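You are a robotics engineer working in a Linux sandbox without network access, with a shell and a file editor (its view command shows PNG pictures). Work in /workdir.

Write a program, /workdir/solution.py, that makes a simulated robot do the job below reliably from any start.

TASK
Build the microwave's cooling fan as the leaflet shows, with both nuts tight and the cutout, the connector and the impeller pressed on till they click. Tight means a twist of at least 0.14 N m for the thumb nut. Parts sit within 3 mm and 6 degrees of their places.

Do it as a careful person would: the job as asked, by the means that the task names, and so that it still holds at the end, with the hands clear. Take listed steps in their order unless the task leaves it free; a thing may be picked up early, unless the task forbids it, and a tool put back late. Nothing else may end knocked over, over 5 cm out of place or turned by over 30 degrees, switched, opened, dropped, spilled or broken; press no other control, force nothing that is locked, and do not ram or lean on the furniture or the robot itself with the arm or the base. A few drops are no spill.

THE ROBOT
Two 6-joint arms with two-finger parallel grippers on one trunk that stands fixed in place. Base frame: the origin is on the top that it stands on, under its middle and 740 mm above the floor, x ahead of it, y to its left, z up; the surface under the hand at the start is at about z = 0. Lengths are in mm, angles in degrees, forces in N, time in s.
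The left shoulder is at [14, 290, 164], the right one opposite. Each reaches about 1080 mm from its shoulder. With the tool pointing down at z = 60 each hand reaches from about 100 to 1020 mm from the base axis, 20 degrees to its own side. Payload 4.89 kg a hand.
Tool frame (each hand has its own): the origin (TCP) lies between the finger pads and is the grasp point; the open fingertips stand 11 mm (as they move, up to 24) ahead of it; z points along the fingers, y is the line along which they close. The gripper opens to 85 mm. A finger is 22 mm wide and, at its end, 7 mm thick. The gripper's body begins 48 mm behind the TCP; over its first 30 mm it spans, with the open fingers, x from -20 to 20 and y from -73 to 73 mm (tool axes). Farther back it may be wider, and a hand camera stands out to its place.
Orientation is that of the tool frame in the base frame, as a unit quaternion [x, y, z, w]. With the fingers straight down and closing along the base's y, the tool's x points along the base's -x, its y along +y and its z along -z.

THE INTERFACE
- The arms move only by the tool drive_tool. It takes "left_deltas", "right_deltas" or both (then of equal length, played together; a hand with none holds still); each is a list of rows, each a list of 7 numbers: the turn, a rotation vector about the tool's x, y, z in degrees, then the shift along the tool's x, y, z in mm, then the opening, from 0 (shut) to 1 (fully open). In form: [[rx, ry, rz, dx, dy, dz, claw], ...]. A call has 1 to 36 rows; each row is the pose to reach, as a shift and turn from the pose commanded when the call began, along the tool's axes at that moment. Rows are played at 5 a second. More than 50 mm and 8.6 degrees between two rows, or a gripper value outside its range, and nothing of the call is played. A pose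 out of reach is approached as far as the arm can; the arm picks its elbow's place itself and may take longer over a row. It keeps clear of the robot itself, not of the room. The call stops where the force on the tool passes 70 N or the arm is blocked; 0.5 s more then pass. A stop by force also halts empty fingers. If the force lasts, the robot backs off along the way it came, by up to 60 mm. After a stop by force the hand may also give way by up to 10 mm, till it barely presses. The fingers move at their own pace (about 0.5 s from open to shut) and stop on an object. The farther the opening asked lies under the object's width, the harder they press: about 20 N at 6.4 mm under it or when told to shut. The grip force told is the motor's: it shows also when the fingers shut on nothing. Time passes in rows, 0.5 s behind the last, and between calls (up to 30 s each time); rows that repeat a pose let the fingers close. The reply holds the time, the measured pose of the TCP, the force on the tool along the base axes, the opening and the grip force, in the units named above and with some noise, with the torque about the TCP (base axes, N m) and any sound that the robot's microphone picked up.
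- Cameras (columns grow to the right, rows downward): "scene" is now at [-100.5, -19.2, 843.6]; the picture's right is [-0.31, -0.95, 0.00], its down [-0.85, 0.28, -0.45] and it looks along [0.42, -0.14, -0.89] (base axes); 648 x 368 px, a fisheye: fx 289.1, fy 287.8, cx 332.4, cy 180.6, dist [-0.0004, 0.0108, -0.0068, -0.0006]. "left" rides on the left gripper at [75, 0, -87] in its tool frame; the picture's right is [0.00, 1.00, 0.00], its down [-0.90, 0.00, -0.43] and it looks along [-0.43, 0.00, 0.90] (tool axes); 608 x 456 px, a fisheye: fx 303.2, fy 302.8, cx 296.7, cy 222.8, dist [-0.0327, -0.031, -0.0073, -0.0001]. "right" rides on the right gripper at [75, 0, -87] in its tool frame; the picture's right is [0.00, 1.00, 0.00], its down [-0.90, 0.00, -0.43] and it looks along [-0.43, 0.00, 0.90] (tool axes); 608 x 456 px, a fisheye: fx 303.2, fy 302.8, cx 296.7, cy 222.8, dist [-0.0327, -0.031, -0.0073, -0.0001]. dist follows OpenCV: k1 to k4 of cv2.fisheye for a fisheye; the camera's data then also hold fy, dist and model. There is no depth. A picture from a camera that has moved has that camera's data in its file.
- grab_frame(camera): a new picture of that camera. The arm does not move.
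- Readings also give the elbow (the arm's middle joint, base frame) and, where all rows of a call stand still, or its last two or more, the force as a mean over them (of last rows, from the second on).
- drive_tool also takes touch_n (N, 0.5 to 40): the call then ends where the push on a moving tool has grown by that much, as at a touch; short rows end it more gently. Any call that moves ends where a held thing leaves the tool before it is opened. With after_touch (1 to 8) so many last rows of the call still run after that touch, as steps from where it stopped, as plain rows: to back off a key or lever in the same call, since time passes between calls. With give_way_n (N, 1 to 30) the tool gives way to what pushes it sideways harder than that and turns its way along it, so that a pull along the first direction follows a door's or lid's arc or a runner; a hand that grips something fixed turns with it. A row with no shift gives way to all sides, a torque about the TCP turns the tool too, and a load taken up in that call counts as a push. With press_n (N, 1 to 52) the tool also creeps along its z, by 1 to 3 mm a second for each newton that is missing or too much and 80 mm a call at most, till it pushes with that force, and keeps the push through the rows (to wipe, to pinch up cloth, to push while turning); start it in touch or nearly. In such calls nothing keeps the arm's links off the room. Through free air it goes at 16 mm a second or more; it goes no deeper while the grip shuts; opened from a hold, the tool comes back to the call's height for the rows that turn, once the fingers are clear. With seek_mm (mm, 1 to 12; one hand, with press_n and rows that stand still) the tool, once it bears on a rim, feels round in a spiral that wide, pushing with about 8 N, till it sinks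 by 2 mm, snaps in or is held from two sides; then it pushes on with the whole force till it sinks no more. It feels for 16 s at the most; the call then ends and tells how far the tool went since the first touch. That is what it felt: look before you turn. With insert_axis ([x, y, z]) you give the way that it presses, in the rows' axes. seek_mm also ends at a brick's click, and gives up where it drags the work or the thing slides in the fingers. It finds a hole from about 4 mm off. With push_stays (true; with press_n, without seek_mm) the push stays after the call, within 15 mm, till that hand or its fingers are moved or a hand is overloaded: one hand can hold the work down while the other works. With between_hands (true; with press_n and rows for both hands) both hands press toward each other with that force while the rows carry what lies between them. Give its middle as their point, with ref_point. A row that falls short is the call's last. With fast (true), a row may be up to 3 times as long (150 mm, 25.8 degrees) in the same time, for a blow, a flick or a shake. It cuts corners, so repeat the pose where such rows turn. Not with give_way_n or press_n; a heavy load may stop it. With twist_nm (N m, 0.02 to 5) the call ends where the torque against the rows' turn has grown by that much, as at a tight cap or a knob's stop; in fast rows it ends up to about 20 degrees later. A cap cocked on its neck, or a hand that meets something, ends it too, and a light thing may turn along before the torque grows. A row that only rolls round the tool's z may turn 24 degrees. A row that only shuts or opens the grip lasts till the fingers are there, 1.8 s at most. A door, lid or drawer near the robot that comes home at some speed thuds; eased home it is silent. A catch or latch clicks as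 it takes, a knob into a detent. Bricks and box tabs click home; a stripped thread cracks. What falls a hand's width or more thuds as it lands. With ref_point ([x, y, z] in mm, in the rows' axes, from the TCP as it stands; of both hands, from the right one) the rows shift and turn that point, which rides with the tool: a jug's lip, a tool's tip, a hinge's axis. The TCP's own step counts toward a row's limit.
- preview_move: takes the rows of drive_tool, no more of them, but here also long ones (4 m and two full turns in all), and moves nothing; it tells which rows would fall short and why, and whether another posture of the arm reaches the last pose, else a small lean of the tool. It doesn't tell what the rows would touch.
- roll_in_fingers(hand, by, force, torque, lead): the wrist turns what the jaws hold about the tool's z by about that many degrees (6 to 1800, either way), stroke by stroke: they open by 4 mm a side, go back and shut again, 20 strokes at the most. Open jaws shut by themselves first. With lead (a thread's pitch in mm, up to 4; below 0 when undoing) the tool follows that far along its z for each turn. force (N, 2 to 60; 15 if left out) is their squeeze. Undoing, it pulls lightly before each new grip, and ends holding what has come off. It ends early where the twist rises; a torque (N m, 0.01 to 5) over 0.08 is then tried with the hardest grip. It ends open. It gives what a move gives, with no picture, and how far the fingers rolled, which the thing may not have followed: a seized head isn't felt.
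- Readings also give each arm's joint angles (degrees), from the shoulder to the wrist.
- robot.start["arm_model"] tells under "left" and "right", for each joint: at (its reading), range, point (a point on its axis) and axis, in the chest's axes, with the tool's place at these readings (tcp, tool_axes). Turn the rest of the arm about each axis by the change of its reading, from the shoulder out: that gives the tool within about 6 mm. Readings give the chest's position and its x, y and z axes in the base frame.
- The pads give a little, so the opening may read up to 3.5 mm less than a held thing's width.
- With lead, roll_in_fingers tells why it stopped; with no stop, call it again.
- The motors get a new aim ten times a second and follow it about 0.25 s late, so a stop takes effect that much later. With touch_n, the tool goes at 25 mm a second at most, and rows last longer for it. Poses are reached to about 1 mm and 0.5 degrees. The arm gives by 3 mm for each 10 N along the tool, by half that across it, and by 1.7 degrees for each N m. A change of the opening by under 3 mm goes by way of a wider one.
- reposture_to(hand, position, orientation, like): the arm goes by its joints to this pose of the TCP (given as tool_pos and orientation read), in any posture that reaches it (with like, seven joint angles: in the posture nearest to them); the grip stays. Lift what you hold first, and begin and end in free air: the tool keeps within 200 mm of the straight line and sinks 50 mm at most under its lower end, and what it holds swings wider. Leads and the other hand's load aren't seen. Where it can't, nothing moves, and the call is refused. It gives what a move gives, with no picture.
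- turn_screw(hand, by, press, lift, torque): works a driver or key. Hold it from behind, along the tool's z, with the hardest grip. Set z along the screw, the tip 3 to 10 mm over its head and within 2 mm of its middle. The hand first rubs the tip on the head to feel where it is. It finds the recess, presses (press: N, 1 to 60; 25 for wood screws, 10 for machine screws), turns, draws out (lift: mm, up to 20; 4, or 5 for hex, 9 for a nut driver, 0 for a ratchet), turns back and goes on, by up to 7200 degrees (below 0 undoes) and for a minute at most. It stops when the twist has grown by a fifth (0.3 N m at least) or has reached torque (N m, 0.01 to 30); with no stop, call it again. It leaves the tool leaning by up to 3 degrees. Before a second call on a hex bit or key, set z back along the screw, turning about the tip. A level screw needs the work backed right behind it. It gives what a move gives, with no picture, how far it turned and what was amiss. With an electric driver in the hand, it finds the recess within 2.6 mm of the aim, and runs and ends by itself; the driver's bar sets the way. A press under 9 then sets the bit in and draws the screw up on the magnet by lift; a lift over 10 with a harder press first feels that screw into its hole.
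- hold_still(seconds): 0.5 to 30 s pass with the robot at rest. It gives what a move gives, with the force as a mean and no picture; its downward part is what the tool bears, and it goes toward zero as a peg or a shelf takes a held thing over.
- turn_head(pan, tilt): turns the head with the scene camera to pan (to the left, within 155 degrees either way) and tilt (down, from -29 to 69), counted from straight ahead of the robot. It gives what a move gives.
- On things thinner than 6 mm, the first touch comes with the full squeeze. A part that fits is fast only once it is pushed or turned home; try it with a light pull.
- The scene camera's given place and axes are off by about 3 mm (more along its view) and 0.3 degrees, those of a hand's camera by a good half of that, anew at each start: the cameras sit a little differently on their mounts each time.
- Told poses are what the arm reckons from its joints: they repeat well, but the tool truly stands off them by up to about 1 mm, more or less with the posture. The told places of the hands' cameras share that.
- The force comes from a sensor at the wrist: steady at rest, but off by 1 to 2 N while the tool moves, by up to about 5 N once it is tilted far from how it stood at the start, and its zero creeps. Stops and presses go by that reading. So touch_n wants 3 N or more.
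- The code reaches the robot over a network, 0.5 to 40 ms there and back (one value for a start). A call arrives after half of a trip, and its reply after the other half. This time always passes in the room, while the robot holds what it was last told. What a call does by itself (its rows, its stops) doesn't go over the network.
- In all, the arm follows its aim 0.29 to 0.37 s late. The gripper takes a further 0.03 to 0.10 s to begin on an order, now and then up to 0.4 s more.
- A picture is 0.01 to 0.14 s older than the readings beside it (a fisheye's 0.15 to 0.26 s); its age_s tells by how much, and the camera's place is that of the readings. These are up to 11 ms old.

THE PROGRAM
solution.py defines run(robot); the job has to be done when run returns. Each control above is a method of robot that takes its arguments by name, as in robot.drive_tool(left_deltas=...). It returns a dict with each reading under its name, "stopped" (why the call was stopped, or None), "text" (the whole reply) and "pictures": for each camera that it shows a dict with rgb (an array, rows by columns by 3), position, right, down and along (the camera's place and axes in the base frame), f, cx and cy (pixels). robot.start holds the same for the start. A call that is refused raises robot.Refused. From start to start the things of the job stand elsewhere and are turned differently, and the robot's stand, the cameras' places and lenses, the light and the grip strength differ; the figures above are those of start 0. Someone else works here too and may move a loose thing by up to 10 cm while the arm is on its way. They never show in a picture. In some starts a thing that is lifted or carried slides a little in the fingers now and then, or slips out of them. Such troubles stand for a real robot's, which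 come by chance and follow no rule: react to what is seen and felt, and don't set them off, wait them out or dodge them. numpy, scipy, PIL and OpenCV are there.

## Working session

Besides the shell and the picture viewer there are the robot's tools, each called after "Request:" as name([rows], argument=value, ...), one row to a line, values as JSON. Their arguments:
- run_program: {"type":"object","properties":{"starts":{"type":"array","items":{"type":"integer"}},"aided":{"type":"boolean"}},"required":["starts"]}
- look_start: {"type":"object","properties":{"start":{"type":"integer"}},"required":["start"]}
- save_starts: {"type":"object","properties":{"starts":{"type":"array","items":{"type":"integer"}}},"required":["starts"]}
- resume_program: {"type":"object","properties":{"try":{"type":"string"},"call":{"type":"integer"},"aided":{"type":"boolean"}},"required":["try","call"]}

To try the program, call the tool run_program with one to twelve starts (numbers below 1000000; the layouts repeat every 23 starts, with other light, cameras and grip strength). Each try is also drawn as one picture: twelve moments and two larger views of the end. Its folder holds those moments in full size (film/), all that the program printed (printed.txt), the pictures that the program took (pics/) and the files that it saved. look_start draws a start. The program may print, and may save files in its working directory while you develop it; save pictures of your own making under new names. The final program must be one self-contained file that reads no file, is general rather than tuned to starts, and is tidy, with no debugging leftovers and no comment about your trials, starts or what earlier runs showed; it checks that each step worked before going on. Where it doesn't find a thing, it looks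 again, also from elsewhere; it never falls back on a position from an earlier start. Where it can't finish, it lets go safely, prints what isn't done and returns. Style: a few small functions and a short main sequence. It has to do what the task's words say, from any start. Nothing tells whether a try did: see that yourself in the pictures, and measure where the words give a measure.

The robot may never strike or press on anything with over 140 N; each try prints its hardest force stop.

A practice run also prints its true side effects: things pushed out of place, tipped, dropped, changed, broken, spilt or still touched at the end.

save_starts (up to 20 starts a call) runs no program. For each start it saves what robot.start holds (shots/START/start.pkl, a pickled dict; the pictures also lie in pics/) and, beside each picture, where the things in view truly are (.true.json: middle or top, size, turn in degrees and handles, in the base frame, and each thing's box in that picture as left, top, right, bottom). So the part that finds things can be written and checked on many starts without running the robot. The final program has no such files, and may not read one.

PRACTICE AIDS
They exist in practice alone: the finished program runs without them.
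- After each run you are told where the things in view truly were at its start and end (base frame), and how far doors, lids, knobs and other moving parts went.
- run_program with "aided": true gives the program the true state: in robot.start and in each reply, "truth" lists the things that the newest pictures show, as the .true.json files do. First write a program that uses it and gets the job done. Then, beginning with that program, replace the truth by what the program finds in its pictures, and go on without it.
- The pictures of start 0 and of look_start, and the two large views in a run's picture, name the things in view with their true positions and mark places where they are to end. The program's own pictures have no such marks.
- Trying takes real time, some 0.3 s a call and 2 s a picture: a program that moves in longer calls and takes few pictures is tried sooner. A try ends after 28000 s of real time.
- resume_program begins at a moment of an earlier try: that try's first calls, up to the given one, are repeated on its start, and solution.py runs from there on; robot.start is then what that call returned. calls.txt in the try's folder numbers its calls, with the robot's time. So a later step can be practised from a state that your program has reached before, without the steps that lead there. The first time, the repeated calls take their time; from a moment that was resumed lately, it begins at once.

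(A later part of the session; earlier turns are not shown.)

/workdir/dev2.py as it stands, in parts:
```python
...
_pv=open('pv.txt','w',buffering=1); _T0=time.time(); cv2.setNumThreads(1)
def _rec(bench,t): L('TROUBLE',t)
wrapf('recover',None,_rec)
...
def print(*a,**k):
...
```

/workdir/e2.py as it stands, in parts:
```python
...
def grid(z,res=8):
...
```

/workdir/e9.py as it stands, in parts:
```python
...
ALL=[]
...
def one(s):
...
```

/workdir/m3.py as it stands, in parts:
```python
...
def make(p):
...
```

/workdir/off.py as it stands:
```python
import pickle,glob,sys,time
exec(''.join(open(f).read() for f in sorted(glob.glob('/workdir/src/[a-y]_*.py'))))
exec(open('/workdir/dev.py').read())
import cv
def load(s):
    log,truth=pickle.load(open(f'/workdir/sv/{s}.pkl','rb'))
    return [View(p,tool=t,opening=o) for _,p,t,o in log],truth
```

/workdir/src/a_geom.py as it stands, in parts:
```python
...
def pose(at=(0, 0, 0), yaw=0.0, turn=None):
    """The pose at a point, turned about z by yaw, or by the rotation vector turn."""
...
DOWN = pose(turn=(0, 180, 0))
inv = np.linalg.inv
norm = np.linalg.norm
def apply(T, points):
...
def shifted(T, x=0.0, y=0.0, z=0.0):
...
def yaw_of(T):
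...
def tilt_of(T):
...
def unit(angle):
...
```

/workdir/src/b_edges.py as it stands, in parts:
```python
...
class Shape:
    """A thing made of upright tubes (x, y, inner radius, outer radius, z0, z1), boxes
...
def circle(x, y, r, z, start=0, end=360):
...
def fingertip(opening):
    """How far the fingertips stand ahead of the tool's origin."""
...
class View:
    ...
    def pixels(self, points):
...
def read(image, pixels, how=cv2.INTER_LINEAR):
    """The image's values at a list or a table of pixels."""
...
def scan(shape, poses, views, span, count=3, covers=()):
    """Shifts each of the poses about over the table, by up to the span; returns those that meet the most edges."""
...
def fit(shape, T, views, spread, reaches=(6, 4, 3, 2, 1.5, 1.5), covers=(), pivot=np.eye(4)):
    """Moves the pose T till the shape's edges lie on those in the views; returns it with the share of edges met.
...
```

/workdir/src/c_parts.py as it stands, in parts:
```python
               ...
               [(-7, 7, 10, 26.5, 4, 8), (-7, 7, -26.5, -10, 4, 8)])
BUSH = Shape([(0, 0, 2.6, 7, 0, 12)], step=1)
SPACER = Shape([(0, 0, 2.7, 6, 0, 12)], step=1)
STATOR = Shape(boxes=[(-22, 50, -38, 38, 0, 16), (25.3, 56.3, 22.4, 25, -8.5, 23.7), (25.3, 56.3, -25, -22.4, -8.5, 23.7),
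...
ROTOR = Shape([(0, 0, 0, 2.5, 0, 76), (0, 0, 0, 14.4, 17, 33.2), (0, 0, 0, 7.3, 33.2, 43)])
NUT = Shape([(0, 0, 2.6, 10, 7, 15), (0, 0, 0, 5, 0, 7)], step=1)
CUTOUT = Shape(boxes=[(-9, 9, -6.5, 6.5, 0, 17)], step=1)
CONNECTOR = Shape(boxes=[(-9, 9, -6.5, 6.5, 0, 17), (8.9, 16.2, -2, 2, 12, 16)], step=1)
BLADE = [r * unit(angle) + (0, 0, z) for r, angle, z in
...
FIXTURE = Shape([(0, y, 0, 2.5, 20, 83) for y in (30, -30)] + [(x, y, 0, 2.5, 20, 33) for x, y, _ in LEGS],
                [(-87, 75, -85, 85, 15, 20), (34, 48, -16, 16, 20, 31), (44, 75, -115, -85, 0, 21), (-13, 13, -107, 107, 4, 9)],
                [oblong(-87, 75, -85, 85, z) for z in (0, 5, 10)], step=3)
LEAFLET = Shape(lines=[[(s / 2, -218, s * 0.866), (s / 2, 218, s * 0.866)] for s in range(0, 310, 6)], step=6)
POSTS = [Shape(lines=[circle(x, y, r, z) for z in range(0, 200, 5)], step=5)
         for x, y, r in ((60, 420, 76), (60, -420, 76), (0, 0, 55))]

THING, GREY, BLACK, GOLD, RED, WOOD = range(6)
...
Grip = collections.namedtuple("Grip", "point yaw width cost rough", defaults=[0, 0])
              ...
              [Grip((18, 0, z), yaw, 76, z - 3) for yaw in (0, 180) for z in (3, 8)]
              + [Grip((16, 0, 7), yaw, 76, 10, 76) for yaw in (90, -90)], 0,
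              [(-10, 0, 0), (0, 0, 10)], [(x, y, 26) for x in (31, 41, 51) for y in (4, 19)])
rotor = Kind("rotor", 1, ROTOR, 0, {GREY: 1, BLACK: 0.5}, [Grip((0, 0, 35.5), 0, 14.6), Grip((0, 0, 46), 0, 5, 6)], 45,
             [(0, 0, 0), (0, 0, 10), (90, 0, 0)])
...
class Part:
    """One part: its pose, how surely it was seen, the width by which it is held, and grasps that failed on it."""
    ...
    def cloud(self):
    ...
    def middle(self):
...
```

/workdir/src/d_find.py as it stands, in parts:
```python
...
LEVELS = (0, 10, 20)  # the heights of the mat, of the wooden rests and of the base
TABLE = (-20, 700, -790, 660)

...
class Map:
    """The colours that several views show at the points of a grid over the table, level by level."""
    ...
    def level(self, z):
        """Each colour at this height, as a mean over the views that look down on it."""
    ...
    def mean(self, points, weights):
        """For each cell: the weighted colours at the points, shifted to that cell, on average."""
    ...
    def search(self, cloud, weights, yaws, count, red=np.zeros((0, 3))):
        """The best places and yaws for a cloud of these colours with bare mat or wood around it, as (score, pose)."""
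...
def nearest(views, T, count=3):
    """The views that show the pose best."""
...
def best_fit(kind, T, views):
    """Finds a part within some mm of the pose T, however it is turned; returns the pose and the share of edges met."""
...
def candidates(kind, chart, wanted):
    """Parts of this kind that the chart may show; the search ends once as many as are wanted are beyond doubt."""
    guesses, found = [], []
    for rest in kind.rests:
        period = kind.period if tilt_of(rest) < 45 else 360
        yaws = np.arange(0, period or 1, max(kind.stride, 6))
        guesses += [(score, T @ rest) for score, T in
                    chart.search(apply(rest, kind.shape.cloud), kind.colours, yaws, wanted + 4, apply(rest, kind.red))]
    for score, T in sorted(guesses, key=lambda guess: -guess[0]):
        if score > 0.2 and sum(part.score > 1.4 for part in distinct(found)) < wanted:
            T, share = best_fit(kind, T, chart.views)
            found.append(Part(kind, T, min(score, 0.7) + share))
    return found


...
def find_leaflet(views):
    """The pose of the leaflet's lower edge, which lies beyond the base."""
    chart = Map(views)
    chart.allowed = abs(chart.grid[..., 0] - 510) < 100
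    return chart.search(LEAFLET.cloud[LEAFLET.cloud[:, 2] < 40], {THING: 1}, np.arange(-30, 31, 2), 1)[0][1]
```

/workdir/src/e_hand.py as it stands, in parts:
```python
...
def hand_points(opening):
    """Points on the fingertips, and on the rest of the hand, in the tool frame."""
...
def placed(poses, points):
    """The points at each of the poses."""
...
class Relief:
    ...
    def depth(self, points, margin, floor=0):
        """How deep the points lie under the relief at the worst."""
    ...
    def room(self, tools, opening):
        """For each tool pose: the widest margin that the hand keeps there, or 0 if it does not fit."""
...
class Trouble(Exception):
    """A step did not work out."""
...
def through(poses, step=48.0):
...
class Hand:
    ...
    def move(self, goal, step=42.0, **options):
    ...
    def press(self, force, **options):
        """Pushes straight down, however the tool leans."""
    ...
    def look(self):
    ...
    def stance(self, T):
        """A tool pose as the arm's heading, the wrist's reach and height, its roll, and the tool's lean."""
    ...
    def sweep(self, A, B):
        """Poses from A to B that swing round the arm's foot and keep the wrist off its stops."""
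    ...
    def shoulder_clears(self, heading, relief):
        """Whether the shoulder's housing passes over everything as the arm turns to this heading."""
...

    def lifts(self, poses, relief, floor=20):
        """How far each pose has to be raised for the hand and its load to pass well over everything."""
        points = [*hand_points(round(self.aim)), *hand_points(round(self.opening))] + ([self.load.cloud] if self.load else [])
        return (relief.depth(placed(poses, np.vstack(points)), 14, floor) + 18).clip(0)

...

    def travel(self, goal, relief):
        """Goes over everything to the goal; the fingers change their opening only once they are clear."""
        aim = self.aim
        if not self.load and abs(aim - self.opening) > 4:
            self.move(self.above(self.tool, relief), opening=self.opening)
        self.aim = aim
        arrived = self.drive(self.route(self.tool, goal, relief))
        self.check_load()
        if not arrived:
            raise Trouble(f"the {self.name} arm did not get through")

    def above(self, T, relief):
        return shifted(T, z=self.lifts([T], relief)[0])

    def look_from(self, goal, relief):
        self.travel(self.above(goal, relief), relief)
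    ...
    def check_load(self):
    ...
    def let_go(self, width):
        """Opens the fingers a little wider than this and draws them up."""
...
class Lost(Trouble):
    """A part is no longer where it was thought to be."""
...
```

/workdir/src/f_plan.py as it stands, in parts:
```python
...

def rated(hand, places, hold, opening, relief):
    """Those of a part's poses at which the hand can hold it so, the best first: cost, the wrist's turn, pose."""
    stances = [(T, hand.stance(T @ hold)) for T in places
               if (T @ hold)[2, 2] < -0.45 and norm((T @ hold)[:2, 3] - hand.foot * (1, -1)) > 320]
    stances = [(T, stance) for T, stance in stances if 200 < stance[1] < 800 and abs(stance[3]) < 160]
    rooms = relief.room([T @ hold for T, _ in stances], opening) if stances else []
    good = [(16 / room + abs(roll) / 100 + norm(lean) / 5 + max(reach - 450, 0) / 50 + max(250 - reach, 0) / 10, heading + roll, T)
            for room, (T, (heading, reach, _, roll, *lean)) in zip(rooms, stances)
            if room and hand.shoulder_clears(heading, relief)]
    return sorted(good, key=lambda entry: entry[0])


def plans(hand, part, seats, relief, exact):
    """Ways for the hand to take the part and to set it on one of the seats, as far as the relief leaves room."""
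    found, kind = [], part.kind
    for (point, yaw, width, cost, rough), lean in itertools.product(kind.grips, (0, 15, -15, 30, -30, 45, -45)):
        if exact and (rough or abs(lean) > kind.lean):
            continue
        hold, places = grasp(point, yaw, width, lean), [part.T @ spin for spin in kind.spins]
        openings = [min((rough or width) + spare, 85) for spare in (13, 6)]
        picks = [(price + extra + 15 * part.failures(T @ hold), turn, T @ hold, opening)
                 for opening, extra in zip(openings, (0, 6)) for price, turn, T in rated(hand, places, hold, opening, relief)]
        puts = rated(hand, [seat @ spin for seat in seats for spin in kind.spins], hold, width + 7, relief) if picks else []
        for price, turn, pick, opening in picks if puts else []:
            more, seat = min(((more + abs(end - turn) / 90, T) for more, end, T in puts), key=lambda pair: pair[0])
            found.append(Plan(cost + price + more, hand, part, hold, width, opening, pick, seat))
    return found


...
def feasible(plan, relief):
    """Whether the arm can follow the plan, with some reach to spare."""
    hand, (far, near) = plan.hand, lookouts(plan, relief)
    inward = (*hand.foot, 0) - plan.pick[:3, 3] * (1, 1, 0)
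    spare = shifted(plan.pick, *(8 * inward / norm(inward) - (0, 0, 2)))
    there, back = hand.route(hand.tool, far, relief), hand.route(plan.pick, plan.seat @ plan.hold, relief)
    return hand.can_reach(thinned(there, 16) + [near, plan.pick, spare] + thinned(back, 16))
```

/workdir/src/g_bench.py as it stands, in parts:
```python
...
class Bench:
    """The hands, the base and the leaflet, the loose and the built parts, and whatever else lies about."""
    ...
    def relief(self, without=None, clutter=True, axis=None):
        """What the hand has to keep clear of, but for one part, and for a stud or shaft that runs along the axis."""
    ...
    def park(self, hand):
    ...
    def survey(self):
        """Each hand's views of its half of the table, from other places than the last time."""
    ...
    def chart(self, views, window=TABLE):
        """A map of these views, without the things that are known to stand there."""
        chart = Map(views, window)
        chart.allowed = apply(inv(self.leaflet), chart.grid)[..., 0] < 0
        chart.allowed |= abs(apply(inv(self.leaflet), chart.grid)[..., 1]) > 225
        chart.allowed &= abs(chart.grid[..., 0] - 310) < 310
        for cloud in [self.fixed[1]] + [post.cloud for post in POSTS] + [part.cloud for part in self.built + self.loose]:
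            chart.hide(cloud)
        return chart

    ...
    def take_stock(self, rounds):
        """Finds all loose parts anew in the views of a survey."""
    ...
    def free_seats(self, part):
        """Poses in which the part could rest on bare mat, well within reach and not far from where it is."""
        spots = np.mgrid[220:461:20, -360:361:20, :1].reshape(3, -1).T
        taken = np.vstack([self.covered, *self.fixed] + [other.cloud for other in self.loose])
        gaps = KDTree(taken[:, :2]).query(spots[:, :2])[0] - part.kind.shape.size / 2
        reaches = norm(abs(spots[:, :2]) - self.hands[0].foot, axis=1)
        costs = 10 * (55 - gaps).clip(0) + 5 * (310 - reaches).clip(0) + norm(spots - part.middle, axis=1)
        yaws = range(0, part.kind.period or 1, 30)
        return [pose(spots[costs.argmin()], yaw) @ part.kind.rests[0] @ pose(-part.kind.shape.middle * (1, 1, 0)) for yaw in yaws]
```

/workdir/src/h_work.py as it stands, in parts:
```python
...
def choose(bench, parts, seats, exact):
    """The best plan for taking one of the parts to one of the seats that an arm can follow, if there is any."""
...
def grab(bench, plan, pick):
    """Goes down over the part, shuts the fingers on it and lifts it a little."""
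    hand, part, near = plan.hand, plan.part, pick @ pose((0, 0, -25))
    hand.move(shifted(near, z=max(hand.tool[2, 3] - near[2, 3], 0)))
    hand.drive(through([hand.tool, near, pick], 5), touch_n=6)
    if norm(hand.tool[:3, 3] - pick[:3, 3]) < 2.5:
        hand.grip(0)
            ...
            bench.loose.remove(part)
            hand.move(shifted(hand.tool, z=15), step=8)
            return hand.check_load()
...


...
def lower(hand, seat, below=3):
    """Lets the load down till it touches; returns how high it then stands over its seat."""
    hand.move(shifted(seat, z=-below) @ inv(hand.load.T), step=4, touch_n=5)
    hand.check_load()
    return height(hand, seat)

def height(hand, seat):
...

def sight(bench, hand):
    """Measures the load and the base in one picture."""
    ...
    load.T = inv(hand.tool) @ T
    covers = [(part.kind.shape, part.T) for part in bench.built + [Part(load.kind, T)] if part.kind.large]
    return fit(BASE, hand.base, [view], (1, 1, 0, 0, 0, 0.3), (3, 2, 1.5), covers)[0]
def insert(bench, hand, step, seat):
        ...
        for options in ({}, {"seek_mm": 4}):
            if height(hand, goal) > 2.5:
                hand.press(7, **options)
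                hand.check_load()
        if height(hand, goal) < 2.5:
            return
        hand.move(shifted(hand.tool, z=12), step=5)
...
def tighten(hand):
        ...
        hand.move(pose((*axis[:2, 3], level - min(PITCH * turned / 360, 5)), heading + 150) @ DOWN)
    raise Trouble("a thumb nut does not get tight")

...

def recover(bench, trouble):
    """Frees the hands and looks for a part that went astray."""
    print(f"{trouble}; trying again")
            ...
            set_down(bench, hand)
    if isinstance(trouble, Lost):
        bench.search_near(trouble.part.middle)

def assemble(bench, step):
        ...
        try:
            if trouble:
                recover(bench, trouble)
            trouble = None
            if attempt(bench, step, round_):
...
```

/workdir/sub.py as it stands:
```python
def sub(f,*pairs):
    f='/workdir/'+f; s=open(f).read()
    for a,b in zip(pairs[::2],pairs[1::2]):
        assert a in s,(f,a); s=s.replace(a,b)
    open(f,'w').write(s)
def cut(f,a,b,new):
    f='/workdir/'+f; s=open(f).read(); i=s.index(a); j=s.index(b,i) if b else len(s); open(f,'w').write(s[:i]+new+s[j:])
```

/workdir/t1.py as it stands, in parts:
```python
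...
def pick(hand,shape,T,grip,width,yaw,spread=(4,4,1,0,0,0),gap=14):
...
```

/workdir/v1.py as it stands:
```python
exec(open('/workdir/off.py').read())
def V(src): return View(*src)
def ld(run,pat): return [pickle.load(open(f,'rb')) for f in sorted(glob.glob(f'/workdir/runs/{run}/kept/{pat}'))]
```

View /workdir/v/w.png

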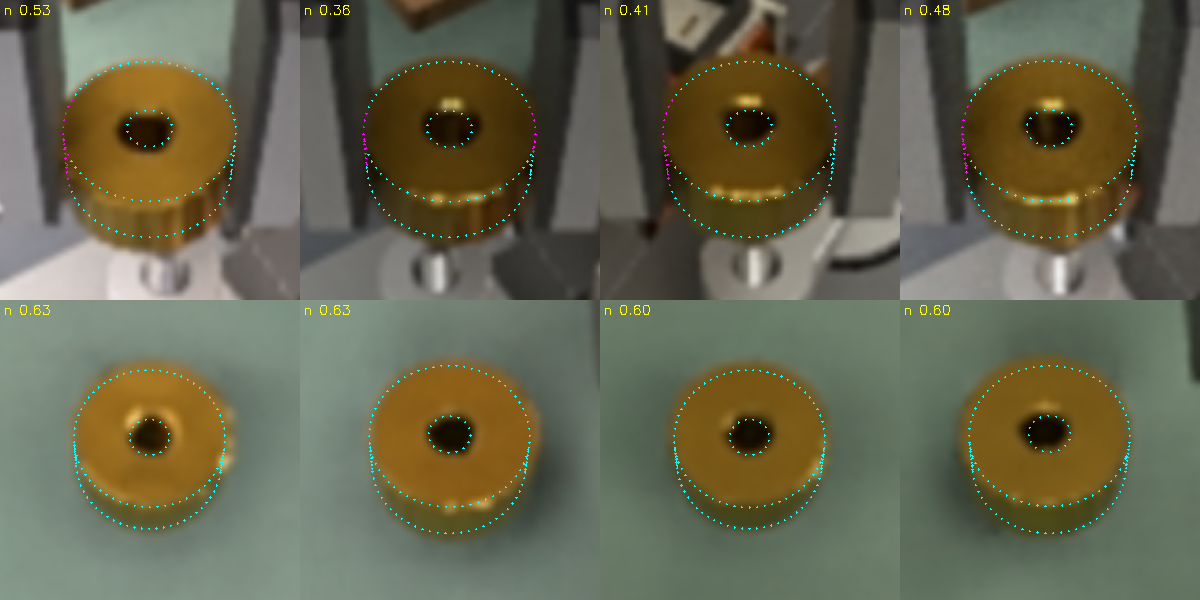

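```bash
cd /workdir && cat > e14.py <<'EOF'
exec(open('/workdir/v1.py').read())
def data(name):
    D=[]
    for run in sorted(glob.glob('runs/024_*')):
        for src,n,b,base,built,truth in ld(run[5:],'*held*'):
            if n==name: D.append(('h',[V(src)],src[2]@b,inv(b)@pose((0,0,fingertip(src[3])-4))))
        for srcs,n,T0,truth in ld(run[5:],'*seen*'):
            if n==name and len(D)<30:
                vs=[V(s) for s in srcs]; T,s=best_fit(BYNAME[n],T0,vs)
                if s>.5: D.append(('s',vs,T,None))
    return D
def tune(name,make,p):
    D=data(name); per=bool(BYNAME[name].period)
    def f(p):
        S=make(*p); r={'h':[],'s':[]}
        for t,vs,T,pv in D: r[t].append(fit(S,T,vs,(1.5,1,.1,.5,1,2*per),pivot=pv)[1] if t=='h' else fit(S,T,vs,(3,3,0,0,0,5*per),(4,3,2,1.5))[1])
        return np.mean(r['h'])+np.mean(r['s']),np.mean(r['h']),np.mean(r['s'])
    best=f(p); print(name,len(D),np.round(best,2),p)
    for step in (.6,.3):
        for k in range(len(p)):
            for s in (step,-step):
                while True:
                    q=list(p); q[k]=round(q[k]+s,2); r=f(q)
                    if r[0]>best[0]+.003: best,p=r,q
                    else: break
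    print('  ->',np.round(best,2),p,flush=True)
if sys.argv[1]=='a':
  tune('thumb nut',lambda ri,r,z0,z1:Shape([(0,0,ri,r,z0,z1),(0,0,0,5,0,z0)],step=1),[2.6,10,7,15])
  tune('thermal cutout',lambda a,b,h:Shape(boxes=[(-a,a,-b,b,0,h)],step=1),[9,6.5,17])
  tune('motor connector',lambda a,b,h,x,z0,z1:Shape(boxes=[(-a,a,-b,b,0,h),(a-.1,x,-2,2,z0,z1)],step=1),[9,6.5,17,16.2,12,16])
else:
  tune('bronze bush',lambda ri,r,h:Shape([(0,0,ri,r,0,h)],step=1),[2.6,7,12])
  tune('nylon spacer',lambda ri,r,h:Shape([(0,0,ri,r,0,h)],step=1),[2.7,6,12])
EOF
(OMP_NUM_THREADS=1 timeout 560 python3 e14.py a > /tmp/a.txt &  OMP_NUM_THREADS=1 timeout 560 python3 e14.py b > /tmp/b.txt; wait); cat /tmp/a.txt /tmp/b.txt
```

```text
thumb nut 29 [1.06 0.44 0.62] [2.6, 10, 7, 15]
  -> [1.56 0.74 0.82] [2.9, 10.6, 6.1, 15]
thermal cutout 16 [1.42 0.59 0.82] [9, 6.5, 17]
  -> [1.51 0.67 0.84] [9, 6.5, 16.7]
motor connector 10 [1.21 0.55 0.66] [9, 6.5, 17, 16.2, 12, 16]
  -> [1.34 0.67 0.67] [9, 6.8, 17.3, 14.4, 12.0, 14.5]
bronze bush 32 [1.45 0.64 0.81] [2.6, 7, 12]
  -> [1.5  0.68 0.82] [2.6, 7, 11.4]
nylon spacer 50 [1.52 0.61 0.91] [2.7, 6, 12]
  -> [1.55 0.65 0.9 ] [2.7, 6, 11.4]
```

```bash
cd /workdir && grep stock runs/024_start10/log.txt | cut -c1-900; python3 - <<'EOF'
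exec(open('/workdir/v1.py').read())
srcs,mounts,base,leaflet,built=ld('024_start10','*stock*')[0]
print(ps(leaflet))
import json
print([t for t in json.load(open(glob.glob('shots/10/pics/*scene*.true.json')[0])) if t['name'] in('leaflet','rotor')] if 0 else '')
vs=[V(s) for ss in srcs for s in ss]
ims=[]
for P in ((233,354,15),(601,-162,10)):
    for v in nearest(vs,pose(P),2):
        u=v.pixels(np.array([P],float))[0].astype(int); im=np.pad(v.image.astype(np.uint8),((120,120),(120,120),(0,0))); cv2.circle(im,tuple((u+120).tolist()),2,(255,0,0),-1)
        ims.append(cv2.resize(im[u[1]+20:u[1]+220,u[0]+20:u[0]+220][::-1,::-1,::-1],(300,300)))
cv2.imwrite('v/w.png',np.hstack(ims))
EOF
python3 tab2.py 10 | cut -c1-600
```

```text
  58   101 stock 28s impeller(441,-258,0,t0|1.58) stator(338,109,19,t13|1.40) shroud(275,-478,0,t0|1.43) bridge(146,15,0,t0|1.48) bridge(476,80,0,t0|1.45) rotor(601,-162,8,t87|1.12) bush(212,147,0,t0|1.64) nut(250,-185,0,t0|1.62) spacer(148,87,0,t0|1.61) spacer(441,379,0,t0|1.60) spacer(499,168,0,t0|1.60) bush(243,100,-0,t0|1.56) cutout(437,-63,0,t0|1.51) spacer(402,12,0,t0|1.50) connector(449,-11,0,t0|1.47) nut(155,-225,-0,t0|1.45) MISSING []
[542.5  45.    0. ] yaw -0.0 lean [0. 0.]

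10 16 br(146,15) br(476,81) bu(244,100) bu(212,147) SH(280,-482) IM(441,-260) co(446,-11) sp(402,13) sp(148,87) sp(499,169) sp(440,379) RO(233,354,t90) ST(347,118,t14) cu(437,-63) nu(155,-225) nu(250,-186)
```

View /workdir/v/w.png

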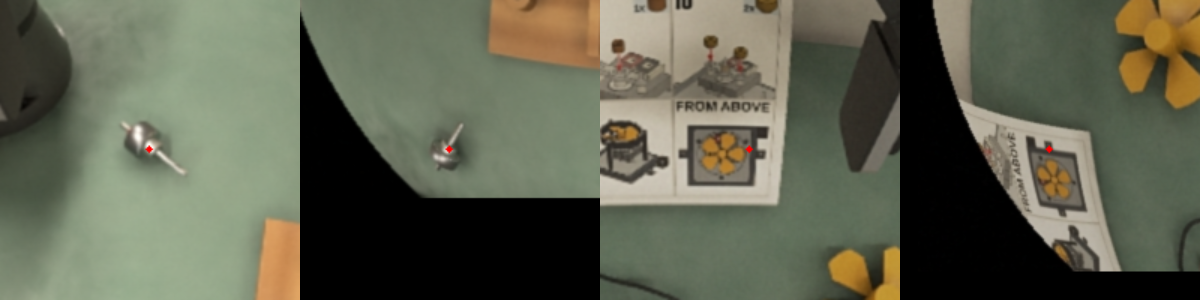

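```bash
cd /workdir && cat e9.py prep.py | cut -c1-220; python3 - <<'EOF'
exec(open('/workdir/v1.py').read())
for s in (0,1,2,3,4,5,6,8,9,10):
    srcs,mounts,base,leaflet,built=ld(f'024_start{s}','*stock*')[0]
    seen=ld(f'024_start{s}','*survey*')[0][1]
    t=[t for l in seen for t in l if t['name']=='leaflet'][:1]
    if t:
        t=t[0]; T=pose(t['centre'],t['yaw']+90); print(s,(inv(T)@leaflet)[:2,3].round(),round(yaw_of(inv(T)@leaflet)),t['centre'],t['size'])
EOF
```

```text
exec(open('/workdir/v1.py').read())
cv2.setNumThreads(1)
ALL=[]
_c=candidates
def candidates(*a):
    r=_c(*a); ALL.extend(r); return r
def one(s):
    srcs,ms,B,Lf,tr=pickle.load(open(f'ds/{s}.pkl','rb')); t0=time.time(); ALL.clear()
    b=Bench.__new__(Bench); b.base,b.leaflet,b.loose,b.built=B,Lf,[],[]; b.fixed=[apply(B,FIXTURE.cloud),apply(Lf,LEAFLET.cloud)]
    b.hands=[type('H',(),{'mount':m}) for m in ms]; b.take_stock([[V(x) for x in l] for l in srcs])
    tr=[t for t in tr if t['name'] in BYNAME]; used=set(); o=''; lo=9
    for t in tr:
        c=[p for p in b.loose if p.kind.name==t['name'] and norm(middle_of(p)[:2]-t['centre'][:2])<(16 if p.kind is shroud else 12)]
        if not c: o+=f" MISS {t['name']}{t['centre']}"+''.join(f"[{p.kind.name} {p.score:.2f}]" for p in ALL if norm(middle_of(p)[:2]-t['centre'][:2])<12); continue
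        p=c[0]; used.add(id(p)); dy=abs(wrap(yaw_of(p.T)-t['yaw']-90,p.kind.period)) if p.kind.period and t['tilt']<45 and p.kind is not impeller else 0
        e=(p.score,norm(middle_of(p)-t['centre']),dy,tilt_of(p.T),t['tilt']); lo=min(lo,p.score)
        if e[1]>(15 if p.kind is shroud else 5) or dy>6 or abs(e[3]-e[4])>3 or p.score<1.15: o+=f" off {t['name']}{np.array(e)}"
    o+=''.join(f" FALSE {p.kind.name}{p.T[:2,3]}{p.score:.2f}" for p in b.loose if id(p) not in used)
    fr=sorted([p for p in ALL if all(norm(middle_of(p)[:2]-t['centre'][:2])>16 for t in tr if t['name']==p.kind.name)],key=lambda p:-p.score)[:2]
    import resource
    print(s,len(tr),o,'| low %.2f rej'%lo,[(p.kind.name.split()[-1],p.middle[:2].round().tolist(),round(float(p.score),2)) for p in fr],'%.0fs'%(time.time()-t0),resource.getrusage(0).ru_maxrss//1000,'MB',flush=True)
    return b,tr
if __name__=='__main__' and sys.argv[1:]:
    for s in sys.argv[1:]: one(s)
# builds ds/<start>.pkl = (survey srcs, mounts, base, truth)
exec(open('/workdir/v1.py').read()); os.makedirs('ds',exist_ok=True)
for run in sys.argv[1:]:
    sv=ld(run,'*survey.pkl'); cal=ld(run,'*cal.pkl')
    if not sv or len(cal)<2: continue
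    srcs,seen=sv[0]; ms=[]; o=run
    vs=[V(s) for s in sum(srcs,[])]; B0,q=find_fixture(vs); Lf=find_leaflet(vs); o+=f' {B0[:3,3]} {q:.2f} leaf {Lf[:2,3]}'
    for c,_ in (cal[-1],cal[0]):
        T,m,q=fit_mount(B0,[V((s[0],np.eye(4),s[2],s[3])) for s in c]); ms.append(m); o+=f' | {T[:2,3]} {m[:3,3].round(1)} {q:.2f}'
    tr={(t['name'],tuple(t['centre'])):t for l in seen for t in l if 'centre' in t}
    pickle.dump((srcs,ms,T,Lf,list(tr.values())),open('ds/'+run.split('start')[1]+'.pkl','wb')); print(o,flush=True)
9 [-96.  -2.] 1 [573.0, -234.0, 133.0] [420.0, 193.0, 265.0]
```

```bash
cd /workdir && python3 prep.py 024_start10 > /dev/null; cp ds/10.pkl ds/110.pkl; python3 prep.py 023_start10 >/dev/null; python3 - <<'EOF'
exec(open('/workdir/v1.py').read())
import json
for s in range(23):
    t=[t for f in glob.glob(f'shots/{s}/pics/*true.json') for t in (lambda j:j if isinstance(j,list) else sum([v for v in j.values() if isinstance(v,list)],[]))(json.load(open(f))) if isinstance(t,dict) and t.get('name')=='leaflet'][:1]
    if t and s<12:
        t=t[0]; T=pose(t['centre'],t['yaw']+90); Lf=pickle.load(open(f'ds/{s}.pkl','rb'))[3]; print(s,(inv(T)@Lf)[:2,3].round(),round(yaw_of(inv(T)@Lf)),t['centre'],end=' | ')
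srcs,ms,B,Lf,tr=pickle.load(open('ds/110.pkl','rb'))
vs=[V((s[0],m,s[2],s[3])) for ss,m in zip(srcs,ms) for s in ss]
ch=Map(vs); ims=[ch.level(z)[THING,100:-100,100:-100][::-1,::-1] for z in (6,30)]
cv2.imwrite('v/w.png',np.hstack(ims))
EOF
```

```text
3 [-96.  -4.] 0 [609.0, -116.0, 133.0] | 4 [-95.  -7.] 0 [635.0, -228.0, 133.0] | 5 [-96.  -8.] 1 [630.0, -121.0, 133.0] | 8 [-95.  -7.] 1 [640.0, -51.0, 133.0] | 9 [-96.  -7.] 1 [573.0, -234.0, 133.0] | 11 [-98.  -6.] 0 [638.0, -173.0, 133.0] | 
```

View /workdir/v/w.png

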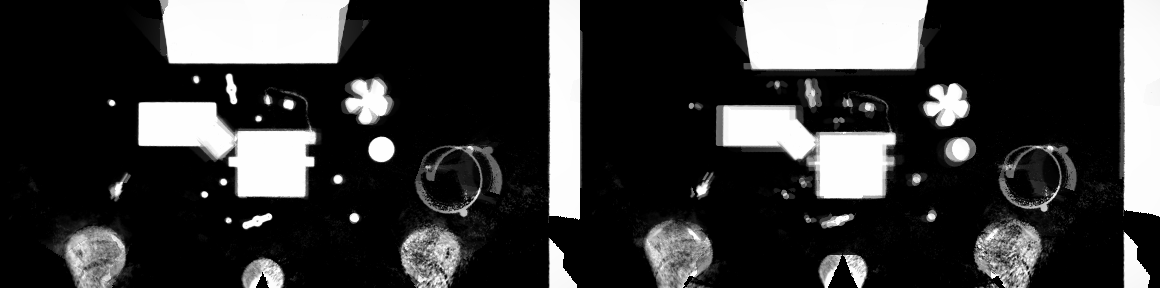

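```bash
cd /workdir && python3 - <<'EOF'
from sub import *
sub('src/c_parts.py',
'''LEAFLET = Shape(lines=[[(s / 2, -218, s * 0.866), (s / 2, 218, s * 0.866)] for s in range(0, 310, 6)], step=6)
''','''LEAFLET = Shape(lines=[[(s / 2, -218, s * 0.866), (s / 2, 218, s * 0.866)] for s in range(0, 310, 6)], step=6)
LEAFLET_EDGE = Shape(lines=[[(40, -210, 69), (0, -210, 0), (0, 210, 0), (40, 210, 69)]], step=4)
''',
'NUT = Shape([(0, 0, 2.6, 10, 7, 15), (0, 0, 0, 5, 0, 7)], step=1)','NUT = Shape([(0, 0, 2.9, 10.5, 6.1, 15), (0, 0, 0, 5, 0, 6.1)], step=1)',
'BUSH = Shape([(0, 0, 2.6, 7, 0, 12)], step=1)','BUSH = Shape([(0, 0, 2.6, 7, 0, 11.6)], step=1)',
'SPACER = Shape([(0, 0, 2.7, 6, 0, 12)], step=1)','SPACER = Shape([(0, 0, 2.7, 6, 0, 11.6)], step=1)',
'CUTOUT = Shape(boxes=[(-9, 9, -6.5, 6.5, 0, 17)], step=1)','CUTOUT = Shape(boxes=[(-9, 9, -6.5, 6.5, 0, 16.7)], step=1)',
'CONNECTOR = Shape(boxes=[(-9, 9, -6.5, 6.5, 0, 17), (8.9, 16.2, -2, 2, 12, 16)], step=1)','CONNECTOR = Shape(boxes=[(-9, 9, -6.7, 6.7, 0, 17.2), (8.9, 15, -2, 2, 12, 15)], step=1)',
'[Grip((16, 0, 7), yaw, 76, 10, 76) for yaw in (90, -90)]','[Grip((17, 0, 7), yaw, 78.5, 10, 78.5) for yaw in (90, -90)]')
sub('src/d_find.py','''    return chart.search(LEAFLET.cloud[LEAFLET.cloud[:, 2] < 40], {THING: 1}, np.arange(-30, 31, 2), 1)[0][1]
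''','''    T = chart.search(LEAFLET.cloud[LEAFLET.cloud[:, 2] < 40], {THING: 1}, np.arange(-30, 31, 2), 1)[0][1]
    return scan(LEAFLET_EDGE, [T @ pose(yaw=yaw) for yaw in np.arange(-2, 2.1, 0.5)], views, 28, 1)[0]
''')
sub('src/g_bench.py','''        return [pose(spots[costs.argmin()], yaw) @ part.kind.rests[0] @ pose(-part.kind.shape.middle * (1, 1, 0)) for yaw in yaws]''',
'''        rest = part.kind.rests[0]
        return [pose(spots[costs.argmin()], yaw) @ pose(-apply(rest, part.kind.shape.middle) * (1, 1, 0)) @ rest for yaw in yaws]''')
EOF
OMP_NUM_THREADS=1 python3 - <<'EOF'
exec(open('/workdir/v1.py').read())
TR={3:(609,-116),4:(635,-228),5:(630,-121),8:(640,-51),9:(573,-234),11:(638,-173)}
for s in (110,3,4,5,8,9,11,0,1,2,6,7):
    srcs,ms,B,Lf,tr=pickle.load(open(f'ds/{s}.pkl','rb')); t0=time.time()
    vs=[V((x[0],np.eye(4),x[2],x[3])) for ss in srcs for x in ss]; N=find_leaflet(vs)
    print(s,N[:2,3],yaw_of(N).round(1),'moved',(N-Lf)[:2,3],(inv(N)@(*TR[s],0,1))[:2] if s in TR else '','%.1fs'%(time.time()-t0))
    pickle.dump((srcs,ms,B,N,tr),open(f'ds/{s}.pkl','wb'))
EOF
OMP_NUM_THREADS=1 python3 e9.py 110
```

```text
110 [545.5  26. ] -0.0 moved [  3. -19.]  1.8s
3 [ 512.5 -117. ] -0.5 moved [0. 3.] [96.49  1.84] 2.2s
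4 [ 539. -216.] -5.5 moved [-1.  9.] [96.71 -2.74] 1.7s
5 [ 535.  -129.5] 5.0 moved [0. 8.] [95.38  0.19] 1.7s
8 [546. -54.] 1.0 moved [1. 6.] [94.04  1.36] 1.6s
9 [ 476.5 -235.5] 0.5 moved [-1.  7.] [96.51  0.66] 1.7s
11 [ 543. -162.] -8.0 moved [3. 3.] [95.61  2.33] 1.5s
0 [558.  -93.5] 2.5 moved [3. 4.]  1.7s
1 [514.5 -58. ] -6.0 moved [ 2. 12.]  2.0s
2 [523. 177.] -1.0 moved [3. 7.]  1.7s
6 [566.5 -11.5] -1.5 moved [4. 1.]  1.8s
7 [537.5 -95.5] -5.5 moved [  0. -18.]  2.1s
110 16  MISS rotor[233.0, 354.0, 15.0] | low 1.40 rej [('bush', [151.0, -230.0], 1.26), ('bush', [246.0, -184.0], 1.25)] 29s 261 MB
```

```bash
cd /workdir && OMP_NUM_THREADS=1 python3 - <<'EOF'
exec(open('/workdir/e9.py').read().split("if __name__")[0])
_s=Map.search
def S(self,cloud,weights,yaws,count,red=np.zeros((0,3))):
    r=_s(self,cloud,weights,yaws,count,red)
    if weights is rotor.colours and cloud[:,2].max()<40: print([(round(float(a),2),T[:2,3].tolist(),round(yaw_of(T))) for a,T in r]); globals()['CH']=self
    return r
Map.search=S
for s in (110,10):
    b,tr=one(s); print([(p.middle.round().tolist(),round(float(p.score),2),round(tilt_of(p.T))) for p in ALL if p.kind is rotor][:12])
EOF
```

```text
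[(0.77, [97.5, -712.5], -158), (0.72, [37.5, -722.5], 0), (0.71, [5.0, -777.5], 111), (0.68, [55.0, -737.5], 35), (0.68, [100.0, -732.5], 167)]
[(0.77, [97.5, -712.5], -158), (0.72, [37.5, -722.5], 0), (0.71, [5.0, -777.5], 111), (0.68, [55.0, -737.5], 35), (0.68, [100.0, -732.5], 167)]
110 16  MISS rotor[233.0, 354.0, 15.0] | low 1.40 rej [('bush', [151.0, -230.0], 1.26), ('bush', [246.0, -184.0], 1.25)] 27s 261 MB
[([72.0, -729.0, 13.0], 0.91, 94), ([71.0, -728.0, 15.0], 0.93, 90), ([-10.0, -732.0, 14.0], 0.84, 89), ([93.0, -725.0, 15.0], 0.86, 90), ([73.0, -724.0, 14.0], 0.87, 94), ([95.0, -718.0, 48.0], 0.81, 0), ([199.0, -769.0, 38.0], 0.86, 0), ([199.0, -769.0, 38.0], 0.86, 0), ([86.0, -724.0, 38.0], 0.78, 0), ([58.0, -723.0, 38.0], 0.73, 0), ([40.0, -721.0, 38.0], 0.7, 0), ([76.0, -716.0, 48.0], 0.67, 0)]
[(0.74, [95.0, -715.0], -165), (0.7, [5.0, -772.5], 111), (0.7, [95.0, -737.5], 153), (0.67, [202.5, 377.5], -33), (0.67, [5.0, -722.5], -5)]
10 16  | low 1.29 rej [('bush', [151.0, -230.0], 1.26), ('bush', [250.0, -190.0], 1.26)] 23s 371 MB
[([65.0, -736.0, 14.0], 0.91, 89), ([-7.0, -738.0, 16.0], 0.83, 90), ([61.0, -720.0, 14.0], 0.7, 90), ([235.0, 355.0, 15.0], 1.29, 91), ([39.0, -720.0, 14.0], 0.87, 93), ([94.0, -716.0, 48.0], 0.81, 0), ([198.0, -767.0, 38.0], 0.87, 0), ([198.0, -767.0, 38.0], 0.86, 0), ([84.0, -724.0, 38.0], 0.82, 0), ([59.0, -722.0, 38.0], 0.77, 0), ([32.0, -721.0, 38.0], 0.7, 0), ([60.0, -714.0, 38.0], 0.69, 0)]
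```

```bash
cd /workdir && OMP_NUM_THREADS=1 timeout 570 python3 e13.py; cat > e15.py <<'EOF'
import pickle,numpy as np,collections,itertools
o=pickle.load(open('/workdir/ds/slide.pkl','rb'))
o=[x for x in o if not (x[0]=='024_start9' and x[1] in('0459','0467','0475'))]
print('min share at 0:',sorted((round(a[8,1],2),k[-6:],r,n) for r,n,k,a in o)[:6])
for w,c,step in itertools.product((.01,.025,.05),(.05,.1,.15),(2,)):
    res=[]
    for s in (0,2,3,5,7):
        ez=[];ex=[]
        for r,n,k,a in o:
            ds=np.array([d for d in range(0,11,step) if -8<=d-s<=8]); q=a[ds-s+8]
            j=(q[:,1]-w*q[:,2]**2-c*(ds>0)).argmax(); ez.append(q[j,0]); ex.append(q[j,2]-a[8,2])
        ez,ex=np.abs(ez),np.abs(ex); res.append(f's{s}: z>0 {np.mean(ez>0):.2f} z>2.5 {np.mean(ez>2.5):.2f} x>1.3 {np.mean(ex>1.3):.2f}' if s==0 else f's{s}: {np.mean(ez>2.5):.2f} {np.mean(ex>1.3):.2f}')
    print(w,c,' | '.join(res))
EOF
python3 e15.py
```

```text
min share at 0: [(np.float64(0.23), 'spacer', '023_start0', '0161'), (np.float64(0.27), 'bridge', '023_start9', '0373'), (np.float64(0.3), 'bridge', '023_start9', '0381'), (np.float64(0.31), 'e bush', '023_start4', '0413'), (np.float64(0.35), 'e bush', '023_start4', '0405'), (np.float64(0.36), 'stator', '024_start5', '0191')]
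0.01 0.05 s0: z>0 0.08 z>2.5 0.05 x>1.3 0.02 | s2: 0.07 0.18 | s3: 0.29 0.15 | s5: 0.19 0.07 | s7: 0.16 0.05
0.01 0.1 s0: z>0 0.05 z>2.5 0.04 x>1.3 0.01 | s2: 0.06 0.22 | s3: 0.52 0.31 | s5: 0.25 0.11 | s7: 0.17 0.07
0.01 0.15 s0: z>0 0.02 z>2.5 0.01 x>1.3 0.00 | s2: 0.03 0.22 | s3: 0.75 0.44 | s5: 0.30 0.16 | s7: 0.23 0.09
0.025 0.05 s0: z>0 0.08 z>2.5 0.05 x>1.3 0.02 | s2: 0.07 0.14 | s3: 0.25 0.11 | s5: 0.18 0.06 | s7: 0.15 0.05
0.025 0.1 s0: z>0 0.05 z>2.5 0.05 x>1.3 0.01 | s2: 0.06 0.19 | s3: 0.45 0.24 | s5: 0.21 0.08 | s7: 0.15 0.06
0.025 0.15 s0: z>0 0.02 z>2.5 0.02 x>1.3 0.00 | s2: 0.02 0.22 | s3: 0.66 0.37 | s5: 0.28 0.15 | s7: 0.21 0.09
0.05 0.05 s0: z>0 0.08 z>2.5 0.06 x>1.3 0.01 | s2: 0.06 0.11 | s3: 0.23 0.09 | s5: 0.17 0.05 | s7: 0.14 0.04
0.05 0.1 s0: z>0 0.05 z>2.5 0.05 x>1.3 0.01 | s2: 0.06 0.18 | s3: 0.37 0.16 | s5: 0.21 0.07 | s7: 0.15 0.05
0.05 0.15 s0: z>0 0.02 z>2.5 0.02 x>1.3 0.00 | s2: 0.03 0.19 | s3: 0.55 0.26 | s5: 0.26 0.11 | s7: 0.19 0.07
```

```bash
cd /workdir && python3 - <<'EOF'
from sub import *
cut('src/e_hand.py','    def lifts(self','    def travel(self','''    def gap(self, T):
        """How far the fingertips, fully open, would stand from the axis of the arm's foot."""
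        return norm(apply(T, [(0, 47, 5), (0, -47, 5)])[:, :2] - self.foot, axis=1).min()

    def up(self, T):
        """The way to rise by 1 mm: straight up, but back along the tool where the arm's foot is near."""
        return np.r_[T[:2, 2] / T[2, 2] * np.clip((170 - self.gap(T)) / 30, 0, 1), 1]

    def raised(self, poses, relief, floor=20):
        """The poses, raised till the hand and its load pass well over everything."""
        points = [*hand_points(round(self.aim)), *hand_points(round(self.opening))] + ([self.load.cloud] if self.load else [])
        for _ in range(2):
            lifts = (relief.depth(placed(poses, np.vstack(points)), 14, floor) + 18).clip(0)
            poses = [shifted(T, *(lift * self.up(T))) for T, lift in zip(poses, ndimage.maximum_filter1d(lifts, 3))]
        return poses

    def above(self, T, relief):
        return self.raised([T], relief)[0]

    def route(self, start, goal, relief):
        """Poses that rise from the start, swing over the goal and sink to it. An empty hand goes high on a long way."""
        floor = 105 if norm(goal[:2, 3] - start[:2, 3]) > 80 and not self.load else 20
        return through([start, *self.raised(self.sweep(start, goal), relief, floor), goal])

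''')
sub('src/e_hand.py','''    def above(self, T, relief):
        return shifted(T, z=self.lifts([T], relief)[0])

''','')
cut('src/f_plan.py','def rated(','def plans(','''def strain(hand, tool):
    """What it costs the arm to stand at this pose; infinite if it cannot."""
    _, reach, _, roll, *lean = hand.stance(tool)
    gap = hand.gap(tool)
    if tool[2, 2] > -0.45 or norm(tool[:2, 3] - hand.foot * (1, -1)) < 320 or gap < 106 or not 200 < reach < 800 or abs(roll) > 160:
        return np.inf
    return abs(roll) / 100 + norm(lean) / 5 + max(reach - 450, 0) / 50 + max(250 - reach, 0) / 10 + max(130 - gap, 0) / 2


def rated(hand, places, hold, opening, relief):
    """Those of a part's poses at which the hand can hold it so, the best first: cost, the wrist's turn, pose."""
    places = [(cost, hand.stance(T @ hold), T) for T in places if (cost := strain(hand, T @ hold)) < np.inf]
    rooms = relief.room([T @ hold for *_, T in places], opening) if places else []
    good = [(cost + 16 / room, stance[0] + stance[3], T) for room, (cost, stance, T) in zip(rooms, places)
            if room and hand.shoulder_clears(stance[0], relief)]
    return sorted(good, key=lambda entry: entry[0])


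''')
sub('src/f_plan.py','(8 * inward / norm(inward) - (0, 0, 2))','(4 * inward / norm(inward) - (0, 0, 2))')
sub('src/h_work.py','hand.move(shifted(near, z=max(hand.tool[2, 3] - near[2, 3], 0)))','hand.move(shifted(near, *(max(hand.tool[2, 3] - near[2, 3], 0) * hand.up(near))))',
'hand.move(shifted(hand.tool, z=15), step=8)','hand.move(shifted(hand.tool, *(15 * hand.up(hand.tool))), step=8)',
'''    hand.move(shifted(seat, z=-below) @ inv(hand.load.T), step=4, touch_n=5)
    hand.check_load()
''','''    if hand.move(shifted(seat, z=-below) @ inv(hand.load.T), step=4, touch_n=5):
        hand.press(4)
    hand.check_load()
''',
'''            if height(hand, goal) > 2.5:
                hand.press(7, **options)
                hand.check_load()
        if height(hand, goal) < 2.5:
''','''            if height(hand, goal) > 2.5 and not hand.clicked:
                hand.press(7, **options)
                hand.check_load()
        if height(hand, goal) < 2.5 or hand.clicked:
''',
'''    raise Trouble("a thumb nut does not get tight")''','''    loose = Part(nut, axis)
    hand.let_go(hand.load.width)
    raise Lost(loose, "does not get tight")''',
'''            if trouble:
                recover(bench, trouble)
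''','''            if trouble:
                recover(bench, trouble, anew=round_ % 3 == 0)
''',
'''def recover(bench, trouble):
    """Frees the hands and looks for a part that went astray."""''','''def recover(bench, trouble, anew):
    """Frees the hands and looks for a part that went astray, or at the whole table anew."""''',
'''    if isinstance(trouble, Lost):
        bench.search_near''','''    if anew:
        bench.take_stock(bench.survey())
    elif isinstance(trouble, Lost):
        bench.search_near''')
cut('src/h_work.py','def sight(','    covers = [(part.kind.shape, part.T) for part in bench.built +','''def fit_load(hand, view, slide):
    """Fits the load to the view as if it had slid down by so much; returns how likely that is, the share met, the pose."""
    load, start = hand.load, shifted(hand.tool @ hand.load.T, z=-slide)
    pivot = inv(load.T) @ pose((0, 0, fingertip(hand.opening) - 4))
    T, share = fit(load.kind.shape, start, [view], (1.5, 1, 0.1, 0.5, 1, 2 * bool(load.kind.period)), pivot=pivot)
    sideways = (inv(start @ pivot) @ T @ pivot)[0, 3]
    return share - 0.04 * sideways ** 2 - 0.12 * bool(slide), share, T


def sight(bench, hand):
    """Measures the load and the base in one picture."""
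    view, load = hand.look(), hand.load
    _, share, T = max((fit_load(hand, view, slide) for slide in range(0, 11, 2)), key=lambda entry: entry[0])
    if share < 0.3:
        raise Trouble(f"a {load.kind.name} has slid in the fingers")
    load.T = inv(hand.tool) @ T
''')
sub('src/d_find.py','TABLE = (-20, 700, -790, 660)','TABLE = (-20, 700, -740, 700)','yaws, wanted + 4,','yaws, wanted + 8,')
sub('src/g_bench.py','''        chart.allowed = apply(inv(self.leaflet), chart.grid)[..., 0] < 0
        chart.allowed |= abs(apply(inv(self.leaflet), chart.grid)[..., 1]) > 225
        chart.allowed &= abs(chart.grid[..., 0] - 310) < 310
''','''        behind, aside, _ = np.moveaxis(apply(inv(self.leaflet), chart.grid), -1, 0)
        chart.allowed = ((behind < 0) | (abs(aside) > 225)) & (abs(chart.grid - (310, -15, 0)) < (310, 665, 1)).all(-1)
''')
sub('dev2.py','def _rec(bench,t):','def _rec(bench,t,anew):')
EOF
cat > p2.py <<'EOF'
import re,time
def run(robot):
    b=Bench(robot)
    for h in b.hands: b.park(h)
    b.base=pose((295,-70,0)); b.covered=np.zeros((1,3)); b.fixed=[apply(b.base,FIXTURE.cloud)]
    global feasible
    f0=feasible; log=[]
    def feasible(p,rel):
        r=f0(p,rel); log.append(r); return r
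    t0=time.time()
    for kind,yaws in ((nut,(0,)),(spacer,(0,)),(bridge,(0,45,90,135)),(cutout,(0,45,90)),(rotor,(0,))):
        for rho in ((100,104,112,125,145) if kind is nut else (105,120)):
            o=f'{kind.name} {rho}:'
            for h,az in ((1,90),(1,75),(1,30),(1,-20),(0,-90),(0,-60)) if kind is nut else ((1,88),(0,-70)):
                for yaw in yaws:
                    h_=b.hands[h]; part=Part(kind,pose((*h_.foot,0)+rho*unit(az),az+yaw)); b.loose=[part]; log.clear()
                    p=choose(b,[part],b.free_seats(part),False)
                    o+=f' {len(log)}'+('X' if p is None else f'/t{tilt_of(p.pick@DOWN):.0f}')
                o+=' |'
            print(o,flush=True)
    print(time.time()-t0)
EOF
./mk.sh p2.py; OMP_NUM_THREADS=1 python3 e9.py 110
```

```text
110 16  | low 1.33 rej [('bush', [151.0, -230.0], 1.26), ('bush', [246.0, -184.0], 1.25)] 28s 265 MB
```

Request:
run_program(starts=[8], aided=true)

```text
start 8: the program ran to its end; ended at 16 s after 78 calls; force stops 0; side effects: none; picture: runs/026_start8/film.png
truly, at the start (base frame, mm): stator middle [169.0, 151.0, 17.0], turned -4.0 degrees; rotor middle [333.0, 260.0, 48.0], turned -120.0 degrees; bearing bridge middle [166.0, 64.0, 4.0], turned -2.0 degrees; bronze bush middle [266.0, 368.0, 6.0], turned 21.0 degrees; bearing bridge middle [104.0, 198.0, 4.0], turned 103.0 degrees; bronze bush middle [161.0, 19.0, 6.0], turned 117.0 degrees; nylon spacer middle [177.0, -59.0, 6.0], turned -142.0 degrees; nylon spacer middle [244.0, 213.0, 6.0], turned -12.0 degrees; nylon spacer middle [274.0, 199.0, 6.0], turned 174.0 degrees; nylon spacer middle [504.0, 80.0, 6.0], turned 156.0 degrees; fan shroud middle [230.0, -515.0, 52.0], turned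 43.0 degrees; thermal cutout middle [410.0, -405.0, 9.0], turned -27.0 degrees; motor connector middle [351.0, -248.0, 9.0], turned -131.0 degrees; impeller middle [421.0, -26.0, 20.0], turned 95.0 degrees; leaflet middle [640.0, -51.0, 133.0], turned -89.0 degrees; motor lead middle [409.0, -221.0, 5.0]
truly, at the end (base frame, mm): stator middle [169.0, 151.0, 17.0], turned -4.0 degrees; rotor middle [333.0, 260.0, 48.0], turned -120.0 degrees; bearing bridge middle [166.0, 64.0, 4.0], turned -2.0 degrees; bronze bush middle [266.0, 368.0, 6.0], turned 21.0 degrees; bearing bridge middle [104.0, 198.0, 4.0], turned 103.0 degrees; nylon spacer middle [244.0, 213.0, 6.0], turned -12.0 degrees; nylon spacer middle [274.0, 199.0, 6.0], turned 174.0 degrees; nylon spacer middle [504.0, 80.0, 6.0], turned 156.0 degrees; fan shroud middle [230.0, -515.0, 52.0], turned 43.0 degrees; thermal cutout middle [410.0, -405.0, 9.0], turned -27.0 degrees; motor connector middle [351.0, -248.0, 9.0], turned -131.0 degrees; impeller middle [421.0, -26.0, 20.0], turned 95.0 degrees
thumb nut 100: 1/t45 | 1/t45 | 1/t45 | 1/t45 | 1/t45 | 1/t45 |
thumb nut 104: 1/t45 | 1/t45 | 1/t45 | 1/t45 | 1/t45 | 1/t45 |
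thumb nut 112: 1/t45 | 1/t45 | 1/t45 | 1/t45 | 1/t45 | 1/t45 |
thumb nut 125: 1/t30 | 1/t30 | 1/t30 | 1/t30 | 1/t30 | 1/t30 |
thumb nut 145: 1/t30 | 1/t30 | 1/t30 | 1/t30 | 1/t30 | 1/t30 |
nylon spacer 105: 1/t45 | 1/t45 |
nylon spacer 120: 2/t30 | 1/t30 |
bearing bridge 105: 0X 1/t45 1/t45 1/t45 | 0X 1/t45 1/t45 1/t45 |
bearing bridge 120: 0X 2/t45 2/t30 2/t30 | 0X 1/t30 1/t30 1/t30 |
thermal cutout 105: 1/t45 2X 1/t45 | 1/t45 2X 1/t45 |
thermal cutout 120: 3/t45 3/t30 3/t45 | 1/t30 1/t45 1/t30 |
rotor 105: 1/t45 | 1/t45 |
rotor 120: 2/t30 | 2/t45 |
44.82898235321045
```

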